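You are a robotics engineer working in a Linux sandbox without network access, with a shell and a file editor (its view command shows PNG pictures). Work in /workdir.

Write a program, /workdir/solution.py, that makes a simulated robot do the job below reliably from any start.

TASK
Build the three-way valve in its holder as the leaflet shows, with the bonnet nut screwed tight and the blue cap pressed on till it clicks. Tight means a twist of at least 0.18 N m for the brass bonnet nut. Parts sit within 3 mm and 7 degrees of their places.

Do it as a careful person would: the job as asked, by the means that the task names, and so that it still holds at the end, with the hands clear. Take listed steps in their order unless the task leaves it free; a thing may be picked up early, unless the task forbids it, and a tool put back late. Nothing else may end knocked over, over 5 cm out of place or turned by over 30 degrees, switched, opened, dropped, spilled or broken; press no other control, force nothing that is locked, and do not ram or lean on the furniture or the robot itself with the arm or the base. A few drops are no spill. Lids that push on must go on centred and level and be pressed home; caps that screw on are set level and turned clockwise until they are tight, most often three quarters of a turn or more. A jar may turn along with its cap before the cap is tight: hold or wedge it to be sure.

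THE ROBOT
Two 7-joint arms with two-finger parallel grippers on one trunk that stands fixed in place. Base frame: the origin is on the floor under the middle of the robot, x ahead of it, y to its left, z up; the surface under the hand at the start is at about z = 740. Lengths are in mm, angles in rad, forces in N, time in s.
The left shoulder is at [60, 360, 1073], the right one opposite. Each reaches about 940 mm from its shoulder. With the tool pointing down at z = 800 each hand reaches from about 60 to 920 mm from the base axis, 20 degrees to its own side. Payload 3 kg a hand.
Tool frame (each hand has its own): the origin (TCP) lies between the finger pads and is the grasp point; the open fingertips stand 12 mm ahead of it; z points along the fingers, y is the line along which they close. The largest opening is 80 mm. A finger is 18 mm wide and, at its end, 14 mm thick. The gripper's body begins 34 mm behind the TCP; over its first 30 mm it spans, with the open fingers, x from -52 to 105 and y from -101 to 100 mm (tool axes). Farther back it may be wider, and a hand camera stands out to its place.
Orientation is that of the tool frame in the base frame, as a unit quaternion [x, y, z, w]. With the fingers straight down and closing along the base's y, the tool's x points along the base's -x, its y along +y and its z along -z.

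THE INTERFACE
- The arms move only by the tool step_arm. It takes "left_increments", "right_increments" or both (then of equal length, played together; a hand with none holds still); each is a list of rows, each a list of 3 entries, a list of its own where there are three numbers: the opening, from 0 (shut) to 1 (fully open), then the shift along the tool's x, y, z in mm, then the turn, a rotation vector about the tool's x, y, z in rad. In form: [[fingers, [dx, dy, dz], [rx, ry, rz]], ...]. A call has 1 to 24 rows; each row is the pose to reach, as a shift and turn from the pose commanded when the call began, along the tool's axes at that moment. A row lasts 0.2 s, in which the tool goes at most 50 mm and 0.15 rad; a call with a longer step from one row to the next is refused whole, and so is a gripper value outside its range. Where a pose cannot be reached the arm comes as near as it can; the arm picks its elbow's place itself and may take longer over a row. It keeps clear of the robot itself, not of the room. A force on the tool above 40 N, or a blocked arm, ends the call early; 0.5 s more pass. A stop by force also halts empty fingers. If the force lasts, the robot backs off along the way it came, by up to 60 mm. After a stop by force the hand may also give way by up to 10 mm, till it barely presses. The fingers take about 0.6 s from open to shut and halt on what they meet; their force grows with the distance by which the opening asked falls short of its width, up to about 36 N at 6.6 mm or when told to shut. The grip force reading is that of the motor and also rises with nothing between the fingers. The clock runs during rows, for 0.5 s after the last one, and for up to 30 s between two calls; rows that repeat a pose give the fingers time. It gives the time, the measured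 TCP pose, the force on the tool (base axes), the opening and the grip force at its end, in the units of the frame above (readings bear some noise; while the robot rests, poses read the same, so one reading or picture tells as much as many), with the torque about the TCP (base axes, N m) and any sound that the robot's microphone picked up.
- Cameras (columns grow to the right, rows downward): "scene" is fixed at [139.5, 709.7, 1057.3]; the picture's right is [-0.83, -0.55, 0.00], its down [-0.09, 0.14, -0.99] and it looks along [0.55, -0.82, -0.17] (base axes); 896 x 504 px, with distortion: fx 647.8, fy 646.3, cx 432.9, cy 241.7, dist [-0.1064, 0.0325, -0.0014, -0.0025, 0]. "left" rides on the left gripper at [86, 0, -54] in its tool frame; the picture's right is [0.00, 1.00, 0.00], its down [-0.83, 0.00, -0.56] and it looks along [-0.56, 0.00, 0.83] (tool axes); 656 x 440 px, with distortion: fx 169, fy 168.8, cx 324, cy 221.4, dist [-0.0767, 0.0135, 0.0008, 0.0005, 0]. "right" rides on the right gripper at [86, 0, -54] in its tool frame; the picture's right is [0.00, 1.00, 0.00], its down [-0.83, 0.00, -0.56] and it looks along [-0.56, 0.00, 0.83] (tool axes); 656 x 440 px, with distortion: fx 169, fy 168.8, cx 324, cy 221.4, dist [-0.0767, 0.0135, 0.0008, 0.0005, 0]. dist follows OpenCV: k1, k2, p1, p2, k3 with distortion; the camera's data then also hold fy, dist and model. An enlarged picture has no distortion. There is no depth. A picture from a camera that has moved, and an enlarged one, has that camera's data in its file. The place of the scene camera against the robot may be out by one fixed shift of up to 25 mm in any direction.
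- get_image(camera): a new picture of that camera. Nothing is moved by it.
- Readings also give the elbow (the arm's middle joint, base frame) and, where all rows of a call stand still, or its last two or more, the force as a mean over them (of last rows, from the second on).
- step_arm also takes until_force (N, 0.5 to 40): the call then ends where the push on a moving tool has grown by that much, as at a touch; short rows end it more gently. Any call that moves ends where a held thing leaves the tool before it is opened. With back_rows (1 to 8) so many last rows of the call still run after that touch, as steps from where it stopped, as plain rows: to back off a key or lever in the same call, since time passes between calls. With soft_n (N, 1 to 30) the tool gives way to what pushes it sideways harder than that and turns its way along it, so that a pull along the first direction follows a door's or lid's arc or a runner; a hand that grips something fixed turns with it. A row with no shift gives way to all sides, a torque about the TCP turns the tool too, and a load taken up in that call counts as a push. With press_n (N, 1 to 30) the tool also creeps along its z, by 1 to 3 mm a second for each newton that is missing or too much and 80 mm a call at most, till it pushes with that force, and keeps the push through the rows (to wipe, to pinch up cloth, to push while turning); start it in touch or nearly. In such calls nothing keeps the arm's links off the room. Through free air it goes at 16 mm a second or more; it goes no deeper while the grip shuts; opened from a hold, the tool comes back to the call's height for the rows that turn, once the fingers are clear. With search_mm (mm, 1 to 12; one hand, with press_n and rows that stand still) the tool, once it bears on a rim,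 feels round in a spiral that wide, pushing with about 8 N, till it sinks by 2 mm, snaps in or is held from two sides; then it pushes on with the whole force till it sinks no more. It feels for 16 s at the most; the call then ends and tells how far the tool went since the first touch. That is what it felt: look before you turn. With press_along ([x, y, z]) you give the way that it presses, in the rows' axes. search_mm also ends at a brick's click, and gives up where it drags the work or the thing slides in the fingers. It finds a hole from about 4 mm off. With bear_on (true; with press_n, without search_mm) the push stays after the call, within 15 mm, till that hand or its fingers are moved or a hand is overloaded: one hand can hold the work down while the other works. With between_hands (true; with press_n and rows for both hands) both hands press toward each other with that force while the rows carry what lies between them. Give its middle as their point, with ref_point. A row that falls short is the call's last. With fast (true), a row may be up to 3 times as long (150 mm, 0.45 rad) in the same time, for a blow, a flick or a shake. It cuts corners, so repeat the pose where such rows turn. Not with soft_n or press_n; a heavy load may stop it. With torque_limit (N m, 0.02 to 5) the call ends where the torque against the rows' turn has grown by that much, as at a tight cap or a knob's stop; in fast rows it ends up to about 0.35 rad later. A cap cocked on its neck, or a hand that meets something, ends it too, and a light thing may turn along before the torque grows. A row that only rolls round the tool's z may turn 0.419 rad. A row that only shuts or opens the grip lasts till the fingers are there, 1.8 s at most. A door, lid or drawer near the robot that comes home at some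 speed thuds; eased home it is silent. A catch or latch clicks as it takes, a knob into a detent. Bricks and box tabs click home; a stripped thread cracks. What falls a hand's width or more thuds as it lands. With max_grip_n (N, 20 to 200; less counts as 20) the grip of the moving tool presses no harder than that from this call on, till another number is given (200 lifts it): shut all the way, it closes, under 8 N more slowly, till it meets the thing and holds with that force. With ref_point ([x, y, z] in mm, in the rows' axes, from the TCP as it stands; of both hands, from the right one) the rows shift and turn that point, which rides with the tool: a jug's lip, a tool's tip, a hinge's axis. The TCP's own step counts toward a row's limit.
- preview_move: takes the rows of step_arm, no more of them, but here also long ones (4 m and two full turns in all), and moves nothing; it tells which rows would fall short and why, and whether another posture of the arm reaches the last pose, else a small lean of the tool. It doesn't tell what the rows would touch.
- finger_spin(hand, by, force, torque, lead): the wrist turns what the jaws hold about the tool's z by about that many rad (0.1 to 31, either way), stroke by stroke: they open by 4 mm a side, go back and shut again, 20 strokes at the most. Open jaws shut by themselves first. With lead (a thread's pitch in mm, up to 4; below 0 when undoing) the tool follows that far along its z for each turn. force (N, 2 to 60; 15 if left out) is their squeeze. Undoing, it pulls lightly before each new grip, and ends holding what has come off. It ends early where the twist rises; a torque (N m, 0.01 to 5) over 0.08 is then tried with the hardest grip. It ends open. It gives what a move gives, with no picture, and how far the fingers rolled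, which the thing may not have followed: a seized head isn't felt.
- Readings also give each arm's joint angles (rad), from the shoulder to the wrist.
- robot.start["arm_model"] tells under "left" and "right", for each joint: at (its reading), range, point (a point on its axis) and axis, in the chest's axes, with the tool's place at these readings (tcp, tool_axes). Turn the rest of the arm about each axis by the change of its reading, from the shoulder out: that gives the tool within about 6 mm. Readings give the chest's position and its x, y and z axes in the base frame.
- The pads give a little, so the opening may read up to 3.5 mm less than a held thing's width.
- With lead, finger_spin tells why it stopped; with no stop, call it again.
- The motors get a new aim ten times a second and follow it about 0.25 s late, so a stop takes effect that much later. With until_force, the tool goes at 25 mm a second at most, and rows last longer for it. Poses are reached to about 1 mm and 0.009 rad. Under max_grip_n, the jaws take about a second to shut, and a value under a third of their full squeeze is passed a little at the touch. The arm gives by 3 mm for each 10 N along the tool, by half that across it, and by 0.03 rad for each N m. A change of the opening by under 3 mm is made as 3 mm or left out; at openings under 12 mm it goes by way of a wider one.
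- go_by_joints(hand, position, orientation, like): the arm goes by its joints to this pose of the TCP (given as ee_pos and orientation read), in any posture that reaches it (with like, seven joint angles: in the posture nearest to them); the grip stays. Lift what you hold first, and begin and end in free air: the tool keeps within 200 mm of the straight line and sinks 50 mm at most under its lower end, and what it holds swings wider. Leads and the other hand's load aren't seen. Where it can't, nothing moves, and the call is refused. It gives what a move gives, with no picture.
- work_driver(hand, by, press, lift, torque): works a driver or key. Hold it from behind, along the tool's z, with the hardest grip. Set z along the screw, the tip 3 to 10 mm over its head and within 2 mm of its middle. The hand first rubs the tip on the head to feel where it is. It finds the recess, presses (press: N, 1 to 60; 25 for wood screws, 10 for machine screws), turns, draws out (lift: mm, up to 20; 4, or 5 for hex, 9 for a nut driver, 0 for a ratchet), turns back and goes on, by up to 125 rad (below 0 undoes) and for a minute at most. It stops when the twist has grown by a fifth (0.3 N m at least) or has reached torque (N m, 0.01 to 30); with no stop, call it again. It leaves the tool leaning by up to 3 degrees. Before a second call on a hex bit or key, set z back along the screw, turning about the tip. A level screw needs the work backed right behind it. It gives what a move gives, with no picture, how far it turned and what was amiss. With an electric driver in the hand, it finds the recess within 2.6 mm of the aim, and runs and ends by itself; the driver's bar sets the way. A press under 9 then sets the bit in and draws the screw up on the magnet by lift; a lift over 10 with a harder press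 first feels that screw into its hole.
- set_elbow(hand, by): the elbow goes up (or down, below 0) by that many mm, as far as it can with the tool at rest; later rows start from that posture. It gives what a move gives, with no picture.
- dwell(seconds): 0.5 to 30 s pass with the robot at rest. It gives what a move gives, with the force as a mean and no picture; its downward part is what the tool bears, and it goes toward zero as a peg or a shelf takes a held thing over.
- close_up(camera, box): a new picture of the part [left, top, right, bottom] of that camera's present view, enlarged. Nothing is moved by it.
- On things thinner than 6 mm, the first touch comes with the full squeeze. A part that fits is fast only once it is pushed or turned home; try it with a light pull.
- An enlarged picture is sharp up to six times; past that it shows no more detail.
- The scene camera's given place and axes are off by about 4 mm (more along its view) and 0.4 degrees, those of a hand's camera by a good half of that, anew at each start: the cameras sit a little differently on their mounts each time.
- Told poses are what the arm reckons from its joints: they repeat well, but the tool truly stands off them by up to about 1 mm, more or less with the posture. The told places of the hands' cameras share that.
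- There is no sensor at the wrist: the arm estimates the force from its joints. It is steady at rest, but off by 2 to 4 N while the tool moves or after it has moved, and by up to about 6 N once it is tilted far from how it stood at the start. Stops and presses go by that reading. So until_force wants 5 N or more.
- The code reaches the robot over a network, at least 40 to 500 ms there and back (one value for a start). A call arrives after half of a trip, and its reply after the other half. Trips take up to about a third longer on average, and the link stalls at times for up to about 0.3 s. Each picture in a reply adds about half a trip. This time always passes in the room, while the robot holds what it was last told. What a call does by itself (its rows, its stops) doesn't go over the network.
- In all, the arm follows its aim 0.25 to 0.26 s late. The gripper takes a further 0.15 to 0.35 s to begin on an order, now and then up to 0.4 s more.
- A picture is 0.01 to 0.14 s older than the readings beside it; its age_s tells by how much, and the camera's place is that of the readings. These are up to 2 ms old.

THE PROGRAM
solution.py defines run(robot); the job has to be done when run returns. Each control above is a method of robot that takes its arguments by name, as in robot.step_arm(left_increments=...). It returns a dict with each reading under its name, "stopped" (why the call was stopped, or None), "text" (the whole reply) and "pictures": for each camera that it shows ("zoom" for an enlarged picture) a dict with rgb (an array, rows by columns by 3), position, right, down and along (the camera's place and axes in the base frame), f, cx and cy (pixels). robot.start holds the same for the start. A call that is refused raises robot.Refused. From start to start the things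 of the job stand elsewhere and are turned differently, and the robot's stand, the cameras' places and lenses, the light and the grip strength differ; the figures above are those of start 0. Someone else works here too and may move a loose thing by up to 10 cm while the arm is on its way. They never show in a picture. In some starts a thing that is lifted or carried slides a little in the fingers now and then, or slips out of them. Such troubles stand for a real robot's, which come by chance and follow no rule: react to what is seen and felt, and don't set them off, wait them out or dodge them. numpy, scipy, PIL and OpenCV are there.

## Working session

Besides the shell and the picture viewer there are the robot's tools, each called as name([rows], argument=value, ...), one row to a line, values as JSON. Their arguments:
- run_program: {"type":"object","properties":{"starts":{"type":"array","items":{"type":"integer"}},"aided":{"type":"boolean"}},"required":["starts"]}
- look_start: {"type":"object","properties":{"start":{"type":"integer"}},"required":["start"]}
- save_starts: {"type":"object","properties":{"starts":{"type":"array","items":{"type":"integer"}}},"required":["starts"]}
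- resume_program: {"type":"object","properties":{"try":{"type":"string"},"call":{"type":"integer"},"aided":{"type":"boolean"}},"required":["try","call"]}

Start 0 reads:
t: 0.0
left_ee_pos: [640.6, 257.3, 1092.8]
left_orientation: [0.0, 1.0, 0.0, 0.0]
left_ft_force: [0.0, 0.0, 0.0]
left_moment: [0.0, 0.0, 0.0]
left_width: 80.0
left_gripper_force: 0.1
left_joint angles: [0.112, 0.11, 0.066, 1.873, -0.009, 1.159, 0.182]
left_elbow: [174.9, 341.9, 1378.0]
right_ee_pos: [510.2, -257.1, 994.7]
right_orientation: [0.0, 1.0, 0.0, 0.0]
right_ft_force: [0.0, 0.0, 0.0]
right_moment: [0.0, 0.0, 0.0]
right_width: 80.0
right_gripper_force: 0.1
right_joint angles: [0.122, -0.154, 0.101, 2.459, 0.021, 0.836, 0.209]
right_elbow: [91.0, -348.1, 1398.0]
chest position: [0.0, -0.1, 1072.9]
chest axes: [[1.0, 0.0, 0.0], [0.0, 1.0, 0.0], [0.0, 0.0, 1.0]]
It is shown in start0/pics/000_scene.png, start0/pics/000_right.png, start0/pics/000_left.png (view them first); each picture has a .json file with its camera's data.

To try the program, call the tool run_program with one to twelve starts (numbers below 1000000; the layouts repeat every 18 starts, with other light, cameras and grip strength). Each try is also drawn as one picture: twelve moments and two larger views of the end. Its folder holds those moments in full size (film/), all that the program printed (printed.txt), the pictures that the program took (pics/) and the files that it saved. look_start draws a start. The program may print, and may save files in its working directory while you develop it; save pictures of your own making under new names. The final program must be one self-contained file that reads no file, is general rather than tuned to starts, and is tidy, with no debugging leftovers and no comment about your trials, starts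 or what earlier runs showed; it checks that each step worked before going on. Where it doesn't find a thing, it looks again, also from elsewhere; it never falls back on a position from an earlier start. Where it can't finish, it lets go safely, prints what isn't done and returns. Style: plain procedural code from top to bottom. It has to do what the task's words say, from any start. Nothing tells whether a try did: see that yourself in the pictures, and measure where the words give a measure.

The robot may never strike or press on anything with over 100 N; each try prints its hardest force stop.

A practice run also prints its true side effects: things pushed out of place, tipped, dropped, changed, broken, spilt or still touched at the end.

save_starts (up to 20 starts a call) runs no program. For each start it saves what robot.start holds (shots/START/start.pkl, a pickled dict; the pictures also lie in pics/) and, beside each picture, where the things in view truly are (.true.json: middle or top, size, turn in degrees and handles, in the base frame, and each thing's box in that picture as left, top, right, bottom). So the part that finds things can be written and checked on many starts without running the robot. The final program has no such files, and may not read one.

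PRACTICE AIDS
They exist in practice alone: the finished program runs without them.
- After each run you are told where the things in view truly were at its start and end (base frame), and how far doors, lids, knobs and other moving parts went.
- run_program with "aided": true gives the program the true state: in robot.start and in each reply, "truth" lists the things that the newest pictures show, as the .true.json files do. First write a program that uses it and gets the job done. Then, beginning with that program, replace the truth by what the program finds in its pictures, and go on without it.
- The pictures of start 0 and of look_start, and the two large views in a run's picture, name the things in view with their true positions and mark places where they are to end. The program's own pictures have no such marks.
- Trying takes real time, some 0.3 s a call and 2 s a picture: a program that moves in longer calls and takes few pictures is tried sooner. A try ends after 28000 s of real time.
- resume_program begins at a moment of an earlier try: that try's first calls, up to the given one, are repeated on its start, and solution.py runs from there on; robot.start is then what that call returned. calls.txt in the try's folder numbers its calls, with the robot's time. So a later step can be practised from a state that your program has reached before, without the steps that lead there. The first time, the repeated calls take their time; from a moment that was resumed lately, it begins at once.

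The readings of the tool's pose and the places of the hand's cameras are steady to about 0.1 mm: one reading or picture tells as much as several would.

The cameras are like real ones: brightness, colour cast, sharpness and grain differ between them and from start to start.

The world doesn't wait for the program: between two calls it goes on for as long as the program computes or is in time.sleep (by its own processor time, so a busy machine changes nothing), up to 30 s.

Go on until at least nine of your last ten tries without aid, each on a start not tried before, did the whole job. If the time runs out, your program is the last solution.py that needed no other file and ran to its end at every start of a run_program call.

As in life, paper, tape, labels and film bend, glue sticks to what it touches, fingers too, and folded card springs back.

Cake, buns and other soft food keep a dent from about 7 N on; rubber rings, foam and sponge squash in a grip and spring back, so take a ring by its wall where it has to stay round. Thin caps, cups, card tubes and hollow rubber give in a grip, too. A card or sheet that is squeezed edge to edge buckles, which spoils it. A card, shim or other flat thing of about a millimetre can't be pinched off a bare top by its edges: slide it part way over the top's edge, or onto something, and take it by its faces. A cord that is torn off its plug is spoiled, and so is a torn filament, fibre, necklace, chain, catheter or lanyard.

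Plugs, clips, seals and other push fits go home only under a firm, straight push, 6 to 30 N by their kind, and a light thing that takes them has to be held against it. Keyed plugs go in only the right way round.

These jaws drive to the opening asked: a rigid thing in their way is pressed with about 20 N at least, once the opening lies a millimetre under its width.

```bash
cd /workdir; ls -laR . | head -50; cat start0/pics/*.json; nproc; free -g; python3 -V; pip list 2>/dev/null
```

```text
.:
total 16
drwxr-xr-x  4 agent agent 4096 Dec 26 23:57 .
drwxr-xr-x 22 root  root  4096 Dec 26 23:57 ..
drwxr-xr-x  2 agent agent 4096 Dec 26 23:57 pics
drwxr-xr-x  3 agent agent 4096 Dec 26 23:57 start0

./pics:
total 8
drwxr-xr-x 2 agent agent 4096 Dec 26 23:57 .
drwxr-xr-x 4 agent agent 4096 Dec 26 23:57 ..

./start0:
total 12
drwxr-xr-x 3 agent agent 4096 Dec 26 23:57 .
drwxr-xr-x 4 agent agent 4096 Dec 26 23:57 ..
drwxr-xr-x 2 agent agent 4096 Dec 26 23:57 pics

./start0/pics:
total 1212
drwxr-xr-x 2 agent agent   4096 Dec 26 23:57 .
drwxr-xr-x 3 agent agent   4096 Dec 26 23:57 ..
-rw-r--r-- 1 agent agent    272 Jan  1  1970 000_left.json
-rw-r--r-- 1 agent agent 328593 Jan  1  1970 000_left.png
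-rw-r--r-- 1 agent agent    269 Jan  1  1970 000_right.json
-rw-r--r-- 1 agent agent 359064 Jan  1  1970 000_right.png
-rw-r--r-- 1 agent agent    277 Jan  1  1970 000_scene.json
-rw-r--r-- 1 agent agent 528027 Jan  1  1970 000_scene.png
{"position": [555.5, 256.9, 1147.7], "right": [-0.0008, 1.0, -0.0004], "down": [0.8259, 0.0009, 0.5639], "along": [0.5639, 0.0001, -0.8259], "f": 169.0, "cx": 324.0, "cy": 221.4, "fy": 168.8, "dist": [-0.0767, 0.0135, 0.0008, 0.0005, 0], "model": "radial", "age_s": 0.033}{"position": [424.9, -256.4, 1049.5], "right": [-0.0014, 1.0, 0.0001], "down": [0.826, 0.0011, 0.5636], "along": [0.5636, 0.0009, -0.826], "f": 169.0, "cx": 324.0, "cy": 221.4, "fy": 168.8, "dist": [-0.0767, 0.0135, 0.0008, 0.0005, 0], "model": "radial", "age_s": 0.03}{"position": [139.5, 709.7, 1057.3], "right": [-0.8321, -0.5546, 0.0], "down": [-0.0934, 0.1401, -0.9857], "along": [0.5467, -0.8202, -0.1684], "f": 647.8, "cx": 432.9, "cy": 241.7, "fy": 646.3, "dist": [-0.1064, 0.0325, -0.0014, -0.0025, 0], "model": "radial", "age_s": 0.068}2
               total        used        free      shared  buff/cache   available
Mem:               3           0           3           0           0           3
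Swap:              0           0           0
Python 3.13.15
```

View /workdir/start0/pics/000_scene.png

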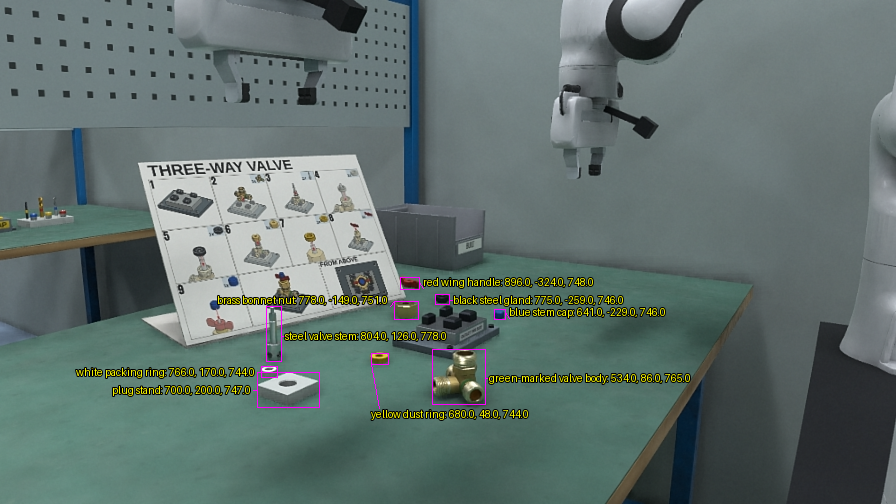

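View /workdir/start0/pics/000_right.png

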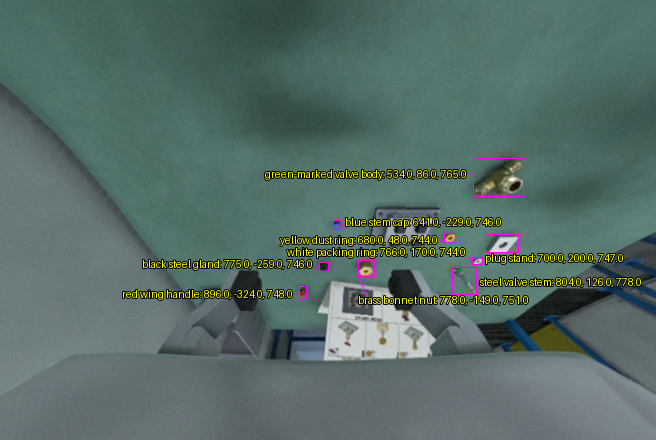

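View /workdir/start0/pics/000_left.png

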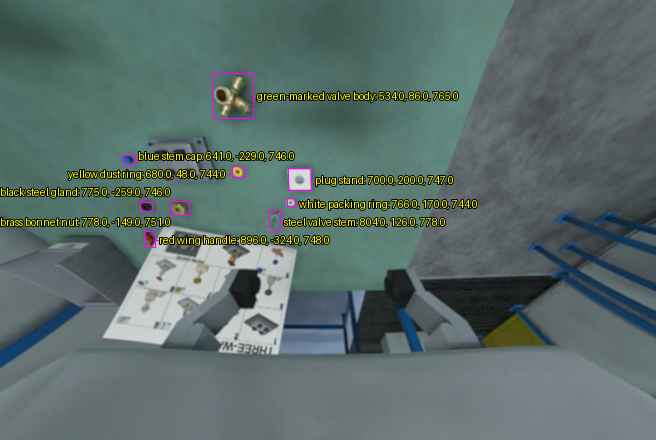

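save_starts(starts=[0,1,2,3,4,5,6,7,8,9,10,11,12,13,14,15,16,17])

```text
shots/0: start.pkl, pics/000_scene.true.json, pics/000_right.true.json, pics/000_left.true.json
shots/1: start.pkl, pics/000_scene.true.json, pics/000_right.true.json, pics/000_left.true.json
shots/2: start.pkl, pics/000_scene.true.json, pics/000_right.true.json, pics/000_left.true.json
shots/3: start.pkl, pics/000_scene.true.json, pics/000_right.true.json, pics/000_left.true.json
shots/4: start.pkl, pics/000_scene.true.json, pics/000_right.true.json, pics/000_left.true.json
shots/5: start.pkl, pics/000_scene.true.json, pics/000_right.true.json, pics/000_left.true.json
shots/6: start.pkl, pics/000_scene.true.json, pics/000_right.true.json, pics/000_left.true.json
shots/7: start.pkl, pics/000_scene.true.json, pics/000_right.true.json, pics/000_left.true.json
shots/8: start.pkl, pics/000_scene.true.json, pics/000_right.true.json, pics/000_left.true.json
shots/9: start.pkl, pics/000_scene.true.json, pics/000_right.true.json, pics/000_left.true.json
shots/10: start.pkl, pics/000_scene.true.json, pics/000_right.true.json, pics/000_left.true.json
shots/11: start.pkl, pics/000_scene.true.json, pics/000_right.true.json, pics/000_left.true.json
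shots/12: start.pkl, pics/000_scene.true.json, pics/000_right.true.json, pics/000_left.true.json
shots/13: start.pkl, pics/000_scene.true.json, pics/000_right.true.json, pics/000_left.true.json
shots/14: start.pkl, pics/000_scene.true.json, pics/000_right.true.json, pics/000_left.true.json
shots/15: start.pkl, pics/000_scene.true.json, pics/000_right.true.json, pics/000_left.true.json
shots/16: start.pkl, pics/000_scene.true.json, pics/000_right.true.json, pics/000_left.true.json
shots/17: start.pkl, pics/000_scene.true.json, pics/000_right.true.json, pics/000_left.true.json
```

```bash
cd /workdir; cat > solution.py <<'EOF'
import numpy as np
from PIL import Image
def run(robot):
    print(robot.start.keys())
    print(robot.start['text'])
    print(robot.start.get('truth'))
    print(robot.start['arm_model'])
    for i,b in enumerate([[130,140,420,350],[140,165,280,245],[260,160,400,240],[150,215,290,295],[270,205,410,285],[160,270,300,350],[270,245,410,325],[380,270,520,360],[410,335,520,415],[240,295,340,415]]):
        r=robot.close_up(camera='scene',box=b)
        print(r['text'])
        z=r['pictures']['zoom']
        print({k:v for k,v in z.items() if k!='rgb'}, z['rgb'].shape)
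EOF
```

```text
(no output)
```

run_program(starts=[0], aided=true)

```text
start 0: the program ran to its end; ended at 3 s after 10 calls; force stops 0; side effects: none; picture: runs/002_start0/film.png
truly, at the start (base frame, mm): green-marked valve body middle [534.0, 86.0, 765.0], turned 141.0 degrees; steel valve stem middle [804.0, 126.0, 778.0], turned -88.0 degrees; white packing ring middle [766.0, 170.0, 744.0], turned 7.0 degrees; black steel gland middle [775.0, -259.0, 746.0], turned -145.0 degrees; yellow dust ring middle [680.0, 48.0, 744.0], turned -59.0 degrees; red wing handle middle [896.0, -324.0, 748.0], turned 165.0 degrees; brass bonnet nut middle [778.0, -149.0, 751.0], turned 55.0 degrees; blue stem cap middle [641.0, -229.0, 746.0], turned 50.0 degrees; plug stand middle [700.0, 200.0, 747.0], turned -90.0 degrees
truly, at the end (base frame, mm): green-marked valve body middle [534.0, 86.0, 765.0], turned 141.0 degrees; steel valve stem middle [804.0, 126.0, 778.0], turned -88.0 degrees; white packing ring middle [766.0, 170.0, 744.0], turned 7.0 degrees; black steel gland middle [775.0, -259.0, 746.0], turned -145.0 degrees; yellow dust ring middle [680.0, 48.0, 744.0], turned -59.0 degrees; red wing handle middle [896.0, -324.0, 748.0], turned 165.0 degrees; brass bonnet nut middle [778.0, -149.0, 751.0], turned 55.0 degrees; blue stem cap middle [641.0, -229.0, 746.0], turned 50.0 degrees; plug stand middle [700.0, 200.0, 747.0], turned -90.0 degrees
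1401, -0.9857]), 'along': array([ 0.5467, -0.8202, -0.1684]), 'f': 4004.2, 'cx': 1845.0, 'cy': 483.2, 'age_s': 0.08} (506, 896, 3)
6.26 times; it has an f, cx and cy of its own
{'position': array([ 139.5,  709.7, 1057.3]), 'right': array([-0.8321, -0.5546,  0.    ]), 'down': array([-0.0934,  0.1401, -0.9857]), 'along': array([ 0.5467, -0.8202, -0.1684]), 'f': 4053.4, 'cx': 1095.3, 'cy': 515.7, 'age_s': 0.056} (506, 896, 3)
6.19 times; it has an f, cx and cy of its own
{'position': array([ 139.5,  709.7, 1057.3]), 'right': array([-0.8321, -0.5546,  0.    ]), 'down': array([-0.0934,  0.1401, -0.9857]), 'along': array([ 0.5467, -0.8202, -0.1684]), 'f': 4008.6, 'cx': 1782.0, 'cy': 167.5, 'age_s': 0.098} (506, 896, 3)
6.27 times; it has an f, cx and cy of its own
{'position': array([ 139.5,  709.7, 1057.3]), 'right': array([-0.8321, -0.5546,  0.    ]), 'down': array([-0.0934,  0.1401, -0.9857]), 'along': array([ 0.5467, -0.8202, -0.1684]), 'f': 4062.5, 'cx': 1033.3, 'cy': 231.5, 'age_s': 0.074} (506, 896, 3)
6.14 times; it has an f, cx and cy of its own
{'position': array([ 139.5,  709.7, 1057.3]), 'right': array([-0.8321, -0.5546,  0.    ]), 'down': array([-0.0934,  0.1401, -0.9857]), 'along': array([ 0.5467, -0.8202, -0.1684]), 'f': 3977.8, 'cx': 1710.8, 'cy': -175.3, 'age_s': 0.096} (506, 896, 3)
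6.25 times; it has an f, cx and cy of its own
{'position': array([ 139.5,  709.7, 1057.3]), 'right': array([-0.8321, -0.5546,  0.    ]), 'down': array([-0.0934,  0.1401, -0.9857]), 'along': array([ 0.5467, -0.8202, -0.1684]), 'f': 4048.9, 'cx': 1031.9, 'cy': -21.0, 'age_s': 0.062} (506, 896, 3)
5.55 times; it has an f, cx and cy of its own
{'position': array([ 139.5,  709.7, 1057.3]), 'right': array([-0.8321, -0.5546,  0.    ]), 'down': array([-0.0934,  0.1401, -0.9857]), 'along': array([ 0.5467, -0.8202, -0.1684]), 'f': 3595.4, 'cx': 351.7, 'cy': -157.5, 'age_s': 0.095} (506, 896, 3)
6.17 times; it has an f, cx and cy of its own
{'position': array([ 139.5,  709.7, 1057.3]), 'right': array([-0.8321, -0.5546,  0.    ]), 'down': array([-0.0934,  0.1401, -0.9857]), 'along': array([ 0.5467, -0.8202, -0.1684]), 'f': 3999.8, 'cx': 246.4, 'cy': -579.3, 'age_s': 0.06} (506, 896, 3)
4.11 times; it has an f, cx and cy of its own
{'position': array([ 139.5,  709.7, 1057.3]), 'right': array([-0.8321, -0.5546,  0.    ]), 'down': array([-0.0934,  0.1401, -0.9857]), 'along': array([ 0.5467, -0.8202, -0.1684]), 'f': 2659.7, 'cx': 1040.8, 'cy': -219.9, 'age_s': 0.093} (506, 896, 3)
```

```bash
cd /workdir; ls -R runs | head -70; head -c 7000 runs/002_start0/printed.txt; cat shots/0/pics/000_left.true.json
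```

```text
runs:
002_start0

runs/002_start0:
calls.txt
film
film.png
pics
printed.txt
solution.py

runs/002_start0/film:
00_0s.png
01_0s.png
02_0s.png
03_0s.png
04_0s.png
05_0s.png
06_3s.png
07_3s.png
08_3s.png
09_3s.png
10_3s.png
11_3s.png

runs/002_start0/pics:
000_left.json
000_left.png
000_right.json
000_right.png
000_scene.json
000_scene.png
001_zoom.json
001_zoom.png
002_zoom.json
002_zoom.png
003_zoom.json
003_zoom.png
004_zoom.json
004_zoom.png
005_zoom.json
005_zoom.png
006_zoom.json
006_zoom.png
007_zoom.json
007_zoom.png
008_zoom.json
008_zoom.png
009_zoom.json
009_zoom.png
010_zoom.json
010_zoom.png
dict_keys(['stopped', 'text', 't', 'left_ee_pos', 'left_orientation', 'left_ft_force', 'left_moment', 'left_width', 'left_gripper_force', 'left_joint angles', 'left_elbow', 'right_ee_pos', 'right_orientation', 'right_ft_force', 'right_moment', 'right_width', 'right_gripper_force', 'right_joint angles', 'right_elbow', 'chest position', 'chest axes', 'truth', 'pictures', 'arm_model'])
t: 0.0
left_ee_pos: [640.6, 257.3, 1092.8]
left_orientation: [0.0, 1.0, 0.0, 0.0]
left_ft_force: [0.0, 0.0, 0.0]
left_moment: [0.0, 0.0, 0.0]
left_width: 80.0
left_gripper_force: 0.1
left_joint angles: [0.112, 0.11, 0.066, 1.873, -0.009, 1.159, 0.182]
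left_elbow: [174.9, 341.9, 1378.0]
right_ee_pos: [510.2, -257.1, 994.7]
right_orientation: [0.0, 1.0, 0.0, 0.0]
right_ft_force: [0.0, 0.0, 0.0]
right_moment: [0.0, 0.0, 0.0]
right_width: 80.0
right_gripper_force: 0.1
right_joint angles: [0.122, -0.154, 0.101, 2.459, 0.021, 0.836, 0.209]
right_elbow: [91.0, -348.1, 1398.0]
chest position: [0.0, -0.1, 1072.9]
chest axes: [[1.0, 0.0, 0.0], [0.0, 1.0, 0.0], [0.0, 0.0, 1.0]]
[{'name': 'green-marked valve body', 'centre': [534.0, 86.0, 765.0], 'size': [76.0, 52.0, 51.0], 'yaw': 141.0, 'tilt': 0, 'foot_top_z': [740.0, 791.0]}, {'name': 'steel valve stem', 'centre': [804.0, 126.0, 778.0], 'size': [19.0, 19.0, 76.0], 'yaw': -88.0, 'tilt': 0, 'foot_top_z': [740.0, 816.0]}, {'name': 'white packing ring', 'centre': [766.0, 170.0, 744.0], 'size': [19.0, 19.0, 8.0], 'yaw': 7.0, 'tilt': 0, 'foot_top_z': [740.0, 748.0]}, {'name': 'black steel gland', 'centre': [775.0, -259.0, 746.0], 'size': [26.0, 26.0, 12.0], 'yaw': -145.0, 'tilt': 0, 'foot_top_z': [740.0, 752.0]}, {'name': 'yellow dust ring', 'centre': [680.0, 48.0, 744.0], 'size': [24.0, 24.0, 8.0], 'yaw': -59.0, 'tilt': 0, 'foot_top_z': [740.0, 748.0]}, {'name': 'red wing handle', 'centre': [896.0, -324.0, 748.0], 'size': [57.0, 21.0, 16.0], 'yaw': 165.0, 'tilt': 0, 'foot_top_z': [740.0, 756.0]}, {'name': 'brass bonnet nut', 'centre': [778.0, -149.0, 751.0], 'size': [34.0, 39.0, 23.0], 'yaw': 55.0, 'tilt': 0, 'foot_top_z': [740.0, 763.0]}, {'name': 'blue stem cap', 'centre': [641.0, -229.0, 746.0], 'size': [18.0, 18.0, 12.0], 'yaw': 50.0, 'tilt': 0, 'foot_top_z': [740.0, 752.0]}, {'name': 'plug stand', 'centre': [700.0, 200.0, 747.0], 'size': [52.0, 52.0, 14.0], 'yaw': -90.0, 'tilt': 0, 'foot_top_z': [740.0, 754.0]}]
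{'left': {'at': [0.11118, 0.11065, 0.06685, 1.87239, -0.00803, 1.15838, 0.18099], 'range': [[-2.86234, 2.86234], [-1.72788, 1.72788], [-2.86234, 2.86234], [0.10472, 3.03687], [-2.86234, 2.86234], [-0.57596, 3.12414], [-3.64774, 2.07694]], 'point': [[60.0, 360.0, 0.0], [60.0, 360.0, 0.0], [94.7, 356.1, 314.1], [175.4, 341.6, 305.0], [554.1, 273.0, 226.8], [554.1, 273.0, 226.8], [640.8, 257.2, 119.8]], 'axis': [[0.0, 0.0, -1.0], [0.1109, 0.9938, 0.0], [-0.1098, 0.0123, -0.9939], [0.1767, 0.9842, -0.0074], [-0.9014, 0.1648, 0.4005], [0.1798, 0.9837, 0.0], [-0.0005, 0.0, 1.0]], 'slides': [False, False, False, False, False, False, False], 'tcp': [640.8, 257.2, 19.8], 'tool_axes': [[-1.0, -0.0002, -0.0004], [-0.0002, 1.0, 0.0], [0.0005, 0.0, -1.0]]}, 'right': {'at': [0.1227, -0.15394, 0.10175, 2.45865, 0.02094, 0.83584, 0.20874], 'range': [[-2.86234, 2.86234], [-1.72788, 1.72788], [-2.86234, 2.86234], [0.10472, 3.03687], [-2.86234, 2.86234], [-0.57596, 3.12414], [-3.64774, 2.07694]], 'point': [[60.0, -360.0, 0.0], [60.0, -360.0, 0.0], [11.9, -365.9, 312.3], [91.4, -347.7, 324.8], [423.8, -275.3, 128.7], [423.8, -275.3, 128.7], [509.9, -257.0, 21.7]], 'axis': [[0.0, 0.0, 1.0], [-0.1224, 0.9925, 0.0], [-0.1522, -0.0188, 0.9882], [-0.2214, 0.9751, -0.0156], [0.7259, 0.1541, -0.6703], [-0.2077, 0.9782, 0.0], [0.0003, 0.0001, -1.0]], 'slides': [False, False, False, False, False, False, False], 'tcp': [510.0, -257.0, -78.3], 'tool_axes': [[-1.0, -0.0004, -0.0003], [-0.0004, 1.0, 0.0001], [0.0003, 0.0001, -1.0]]}}
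2.35 times; it has an f, cx and cy of its own
{'position': array([ 139.5,  709.7, 1057.3]), 'right': array([-0.8321, -0.5546,  0.    ]), 'down': array([-0.0934,  0.1401, -0.9857]), 'along': array([ 0.5467, -0.8202, -0.1684]), 'f': 1520.5, 'cx': 826.5, 'cy': 244.0, 'age_s': 0.094} (506, 896, 3)
6.18 times; it has an f, cx and cy of its own
{'position': array([ 139.5,  709.7, 1057.3]), 'right': array([-0.8321, -0.5546,  0.    ]), 'down': array([-0.0934,  0.1401, -0.9857]), 'along': array([ 0.5467, -0.8202, -0.1684]), 'f': 4004.2, 'cx': 1845.0, 'cy': 483.2, 'age_s': 0.08} (506, 896, 3)
6.26 times; it has an f, cx and cy of its own
{'position': array([ 139.5,  709.7, 1057.3]), 'right': array([-0.8321, -0.5546,  0.    ]), 'down': array([-0.0934,  0.1401, -0.9857]), 'along': array([ 0.5467, -0.8202, -0.1684]), 'f': 4053.4, 'cx': 1095.3, 'cy': 515.7, 'age_s': 0.056} (506, 896, 3)
6.19 times; it has an f, cx and cy of its own
{'position': array([ 139.5,  709.7, 1057.3]), 'right': array([-0.8321, -0.5546,  0.    ]), 'down': array([-0.0934,  0.1401, -0.9857]), 'along': array([ 0.5467, -0.8202, -0.1684]), 'f': 4008.6, 'cx': 1782.0, 'cy': 167.5, 'age_s': 0.098} (506, 896, 3)
6.27 times; it has an f, cx and cy of its own
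{'position': array([ 139.5,  709.7, 1057.3]), 'right': array([-0.8321, -0.5546,  0.    ]), 'down': array([-0.0934,  0.1401, -0.9857]), 'along': array([ 0.5467, -0.8202, -0.1684]), 'f': 4062.5, 'cx': 1033.3, 'cy': 231.5, 'age_s': 0.074} (506, 896, 3)
6.14 times; it has an f, cx and cy of its own
{'position': array([ 139.5,  709.7, 1057.3]), 'right': array([-0.8321, -0.5546,  0.    ]), 'down': array([-0.0934,  0.1401, -0.9857]), 'along': array([ 0.5467, -0.8202, -0.1684]), 'f': 3977.8, 'cx': 1710.8, 'cy': -175.3, 'age_s': 0.096} (506, 896, 3)
6.25 times; it has an f, cx and cy of its own
{'position': array([ 139.5,  709.7, 1057.3]), 'right': array([-0.8321, -0.5546,  0.    ]), 'down': array([-0.0934,  0.1401, -0.9857]), 'along': array([ 0.5467, -0.8202, -0.1684]), 'f': 4048.9, 'cx': 1031.9, 'cy': -21.0, 'age_s': 0.062} (506, 896, 3)
5.55 times; it has an f, cx and cy of its own
{'position': array([ 139.5,  709.7, 1057.3]), 'right': array([-0.8321, -0.5546,  0.    ]), 'down': array([-0.0934,  0.1401, -0.9857]), 'along': array([ 0.5467, -0.8202, -0.1684]), 'f': 3595.4, 'cx': 351.7, 'cy': -157.5, 'age_s': 0.095} (506, 896, 3)
6.17 times; it has an f, cx and cy of its own
{'position': array([ 139.5,  709.7, 1057.3]), 'right': array([-0.8321, -0.5546,  0.    ]), 'down': array([-0.0934,  0.1401, -0.9857]), 'along': array([ 0.5467, -0.8202, -0.1684]), 'f': 3999.8, 'cx': 246.4, 'cy': -579.3, 'age_s': 0.06} (506, 896, 3)
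4.11 times; it has an f, cx and cy of its own
{'position': array([ 139.5,  709.7, 1057.3]), 'right': array([-0.8321, -0.5546,  0.    ]), 'down': array([-0.0934,  0.1401, -0.9857]), 'along': array([ 0.5467, -0.8202, -0.1684]), 'f': 2659.7, 'cx': 1040.8, 'cy': -219.9, 'age_s': 0.093} (506, 896, 3)
{"time_s": 0.0, "things": [{"name": "green-marked valve body", "centre": [534.0, 86.0, 765.0], "size": [76.0, 52.0, 51.0], "yaw": 141.0, "tilt": 0, "foot_top_z": [740.0, 791.0], "box": [213, 73, 253, 118]}, {"name": "steel valve stem", "centre": [804.0, 126.0, 778.0], "size": [19.0, 19.0, 76.0], "yaw": -88.0, "tilt": 0, "foot_top_z": [740.0, 816.0], "box": [269, 210, 280, 230]}, {"name": "white packing ring", "centre": [766.0, 170.0, 744.0], "size": [19.0, 19.0, 8.0], "yaw": 7.0, "tilt": 0, "foot_top_z": [740.0, 748.0], "box": [287, 198, 295, 206]}, {"name": "black steel gland", "centre": [775.0, -259.0, 746.0], "size": [26.0, 26.0, 12.0], "yaw": -145.0, "tilt": 0, "foot_top_z": [740.0, 752.0], "box": [140, 202, 152, 211]}, {"name": "yellow dust ring", "centre": [680.0, 48.0, 744.0], "size": [24.0, 24.0, 8.0], "yaw": -59.0, "tilt": 0, "foot_top_z": [740.0, 748.0], "box": [232, 166, 244, 177]}, {"name": "red wing handle", "centre": [896.0, -324.0, 748.0], "size": [57.0, 21.0, 16.0], "yaw": 165.0, "tilt": 0, "foot_top_z": [740.0, 756.0], "box": [144, 231, 155, 247]}, {"name": "brass bonnet nut", "centre": [778.0, -149.0, 751.0], "size": [34.0, 39.0, 23.0], "yaw": 55.0, "tilt": 0, "foot_top_z": [740.0, 763.0], "box": [171, 201, 189, 215]}, {"name": "blue stem cap", "centre": [641.0, -229.0, 746.0], "size": [18.0, 18.0, 12.0], "yaw": 50.0, "tilt": 0, "foot_top_z": [740.0, 752.0], "box": [122, 155, 134, 164]}, {"name": "plug stand", "centre": [700.0, 200.0, 747.0], "size": [52.0, 52.0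, 14.0], "yaw": -90.0, "tilt": 0, "foot_top_z": [740.0, 754.0], "box": [288, 168, 311, 190]}]}
```

View /workdir/runs/002_start0/pics/001_zoom.png

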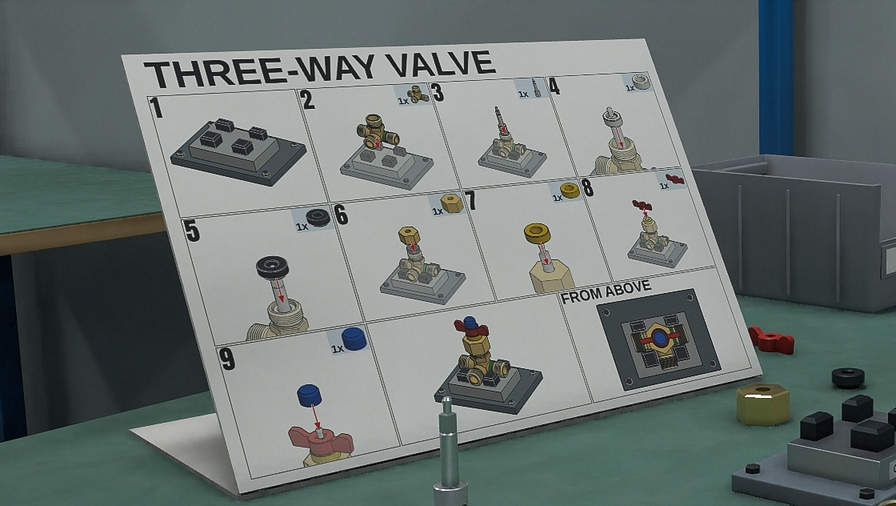

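```bash
cd /workdir; mkdir -p dev; cat > dev/mont.py <<'EOF'
import sys
from PIL import Image
def mont(files,out,cols=2,scale=1.0):
    ims=[Image.open(f).convert('RGB') for f in files]
    w=max(i.width for i in ims);h=max(i.height for i in ims)
    w=int(w*scale);h=int(h*scale)
    rows=(len(ims)+cols-1)//cols
    M=Image.new('RGB',(w*cols,h*rows))
    for k,i in enumerate(ims):
        M.paste(i.resize((int(i.width*scale),int(i.height*scale)),Image.LANCZOS),((k%cols)*w,(k//cols)*h))
    M.save(out)
if __name__=='__main__':
    mont(sys.argv[4:],sys.argv[1],int(sys.argv[2]),float(sys.argv[3]))
EOF
cd runs/002_start0/pics; python3 /workdir/dev/mont.py /tmp/a.png 2 1 00[2-7]_zoom.png;python3 /workdir/dev/mont.py /tmp/b.png 2 1 00[89]_zoom.png 010_zoom.png
```

```text
(no output)
```

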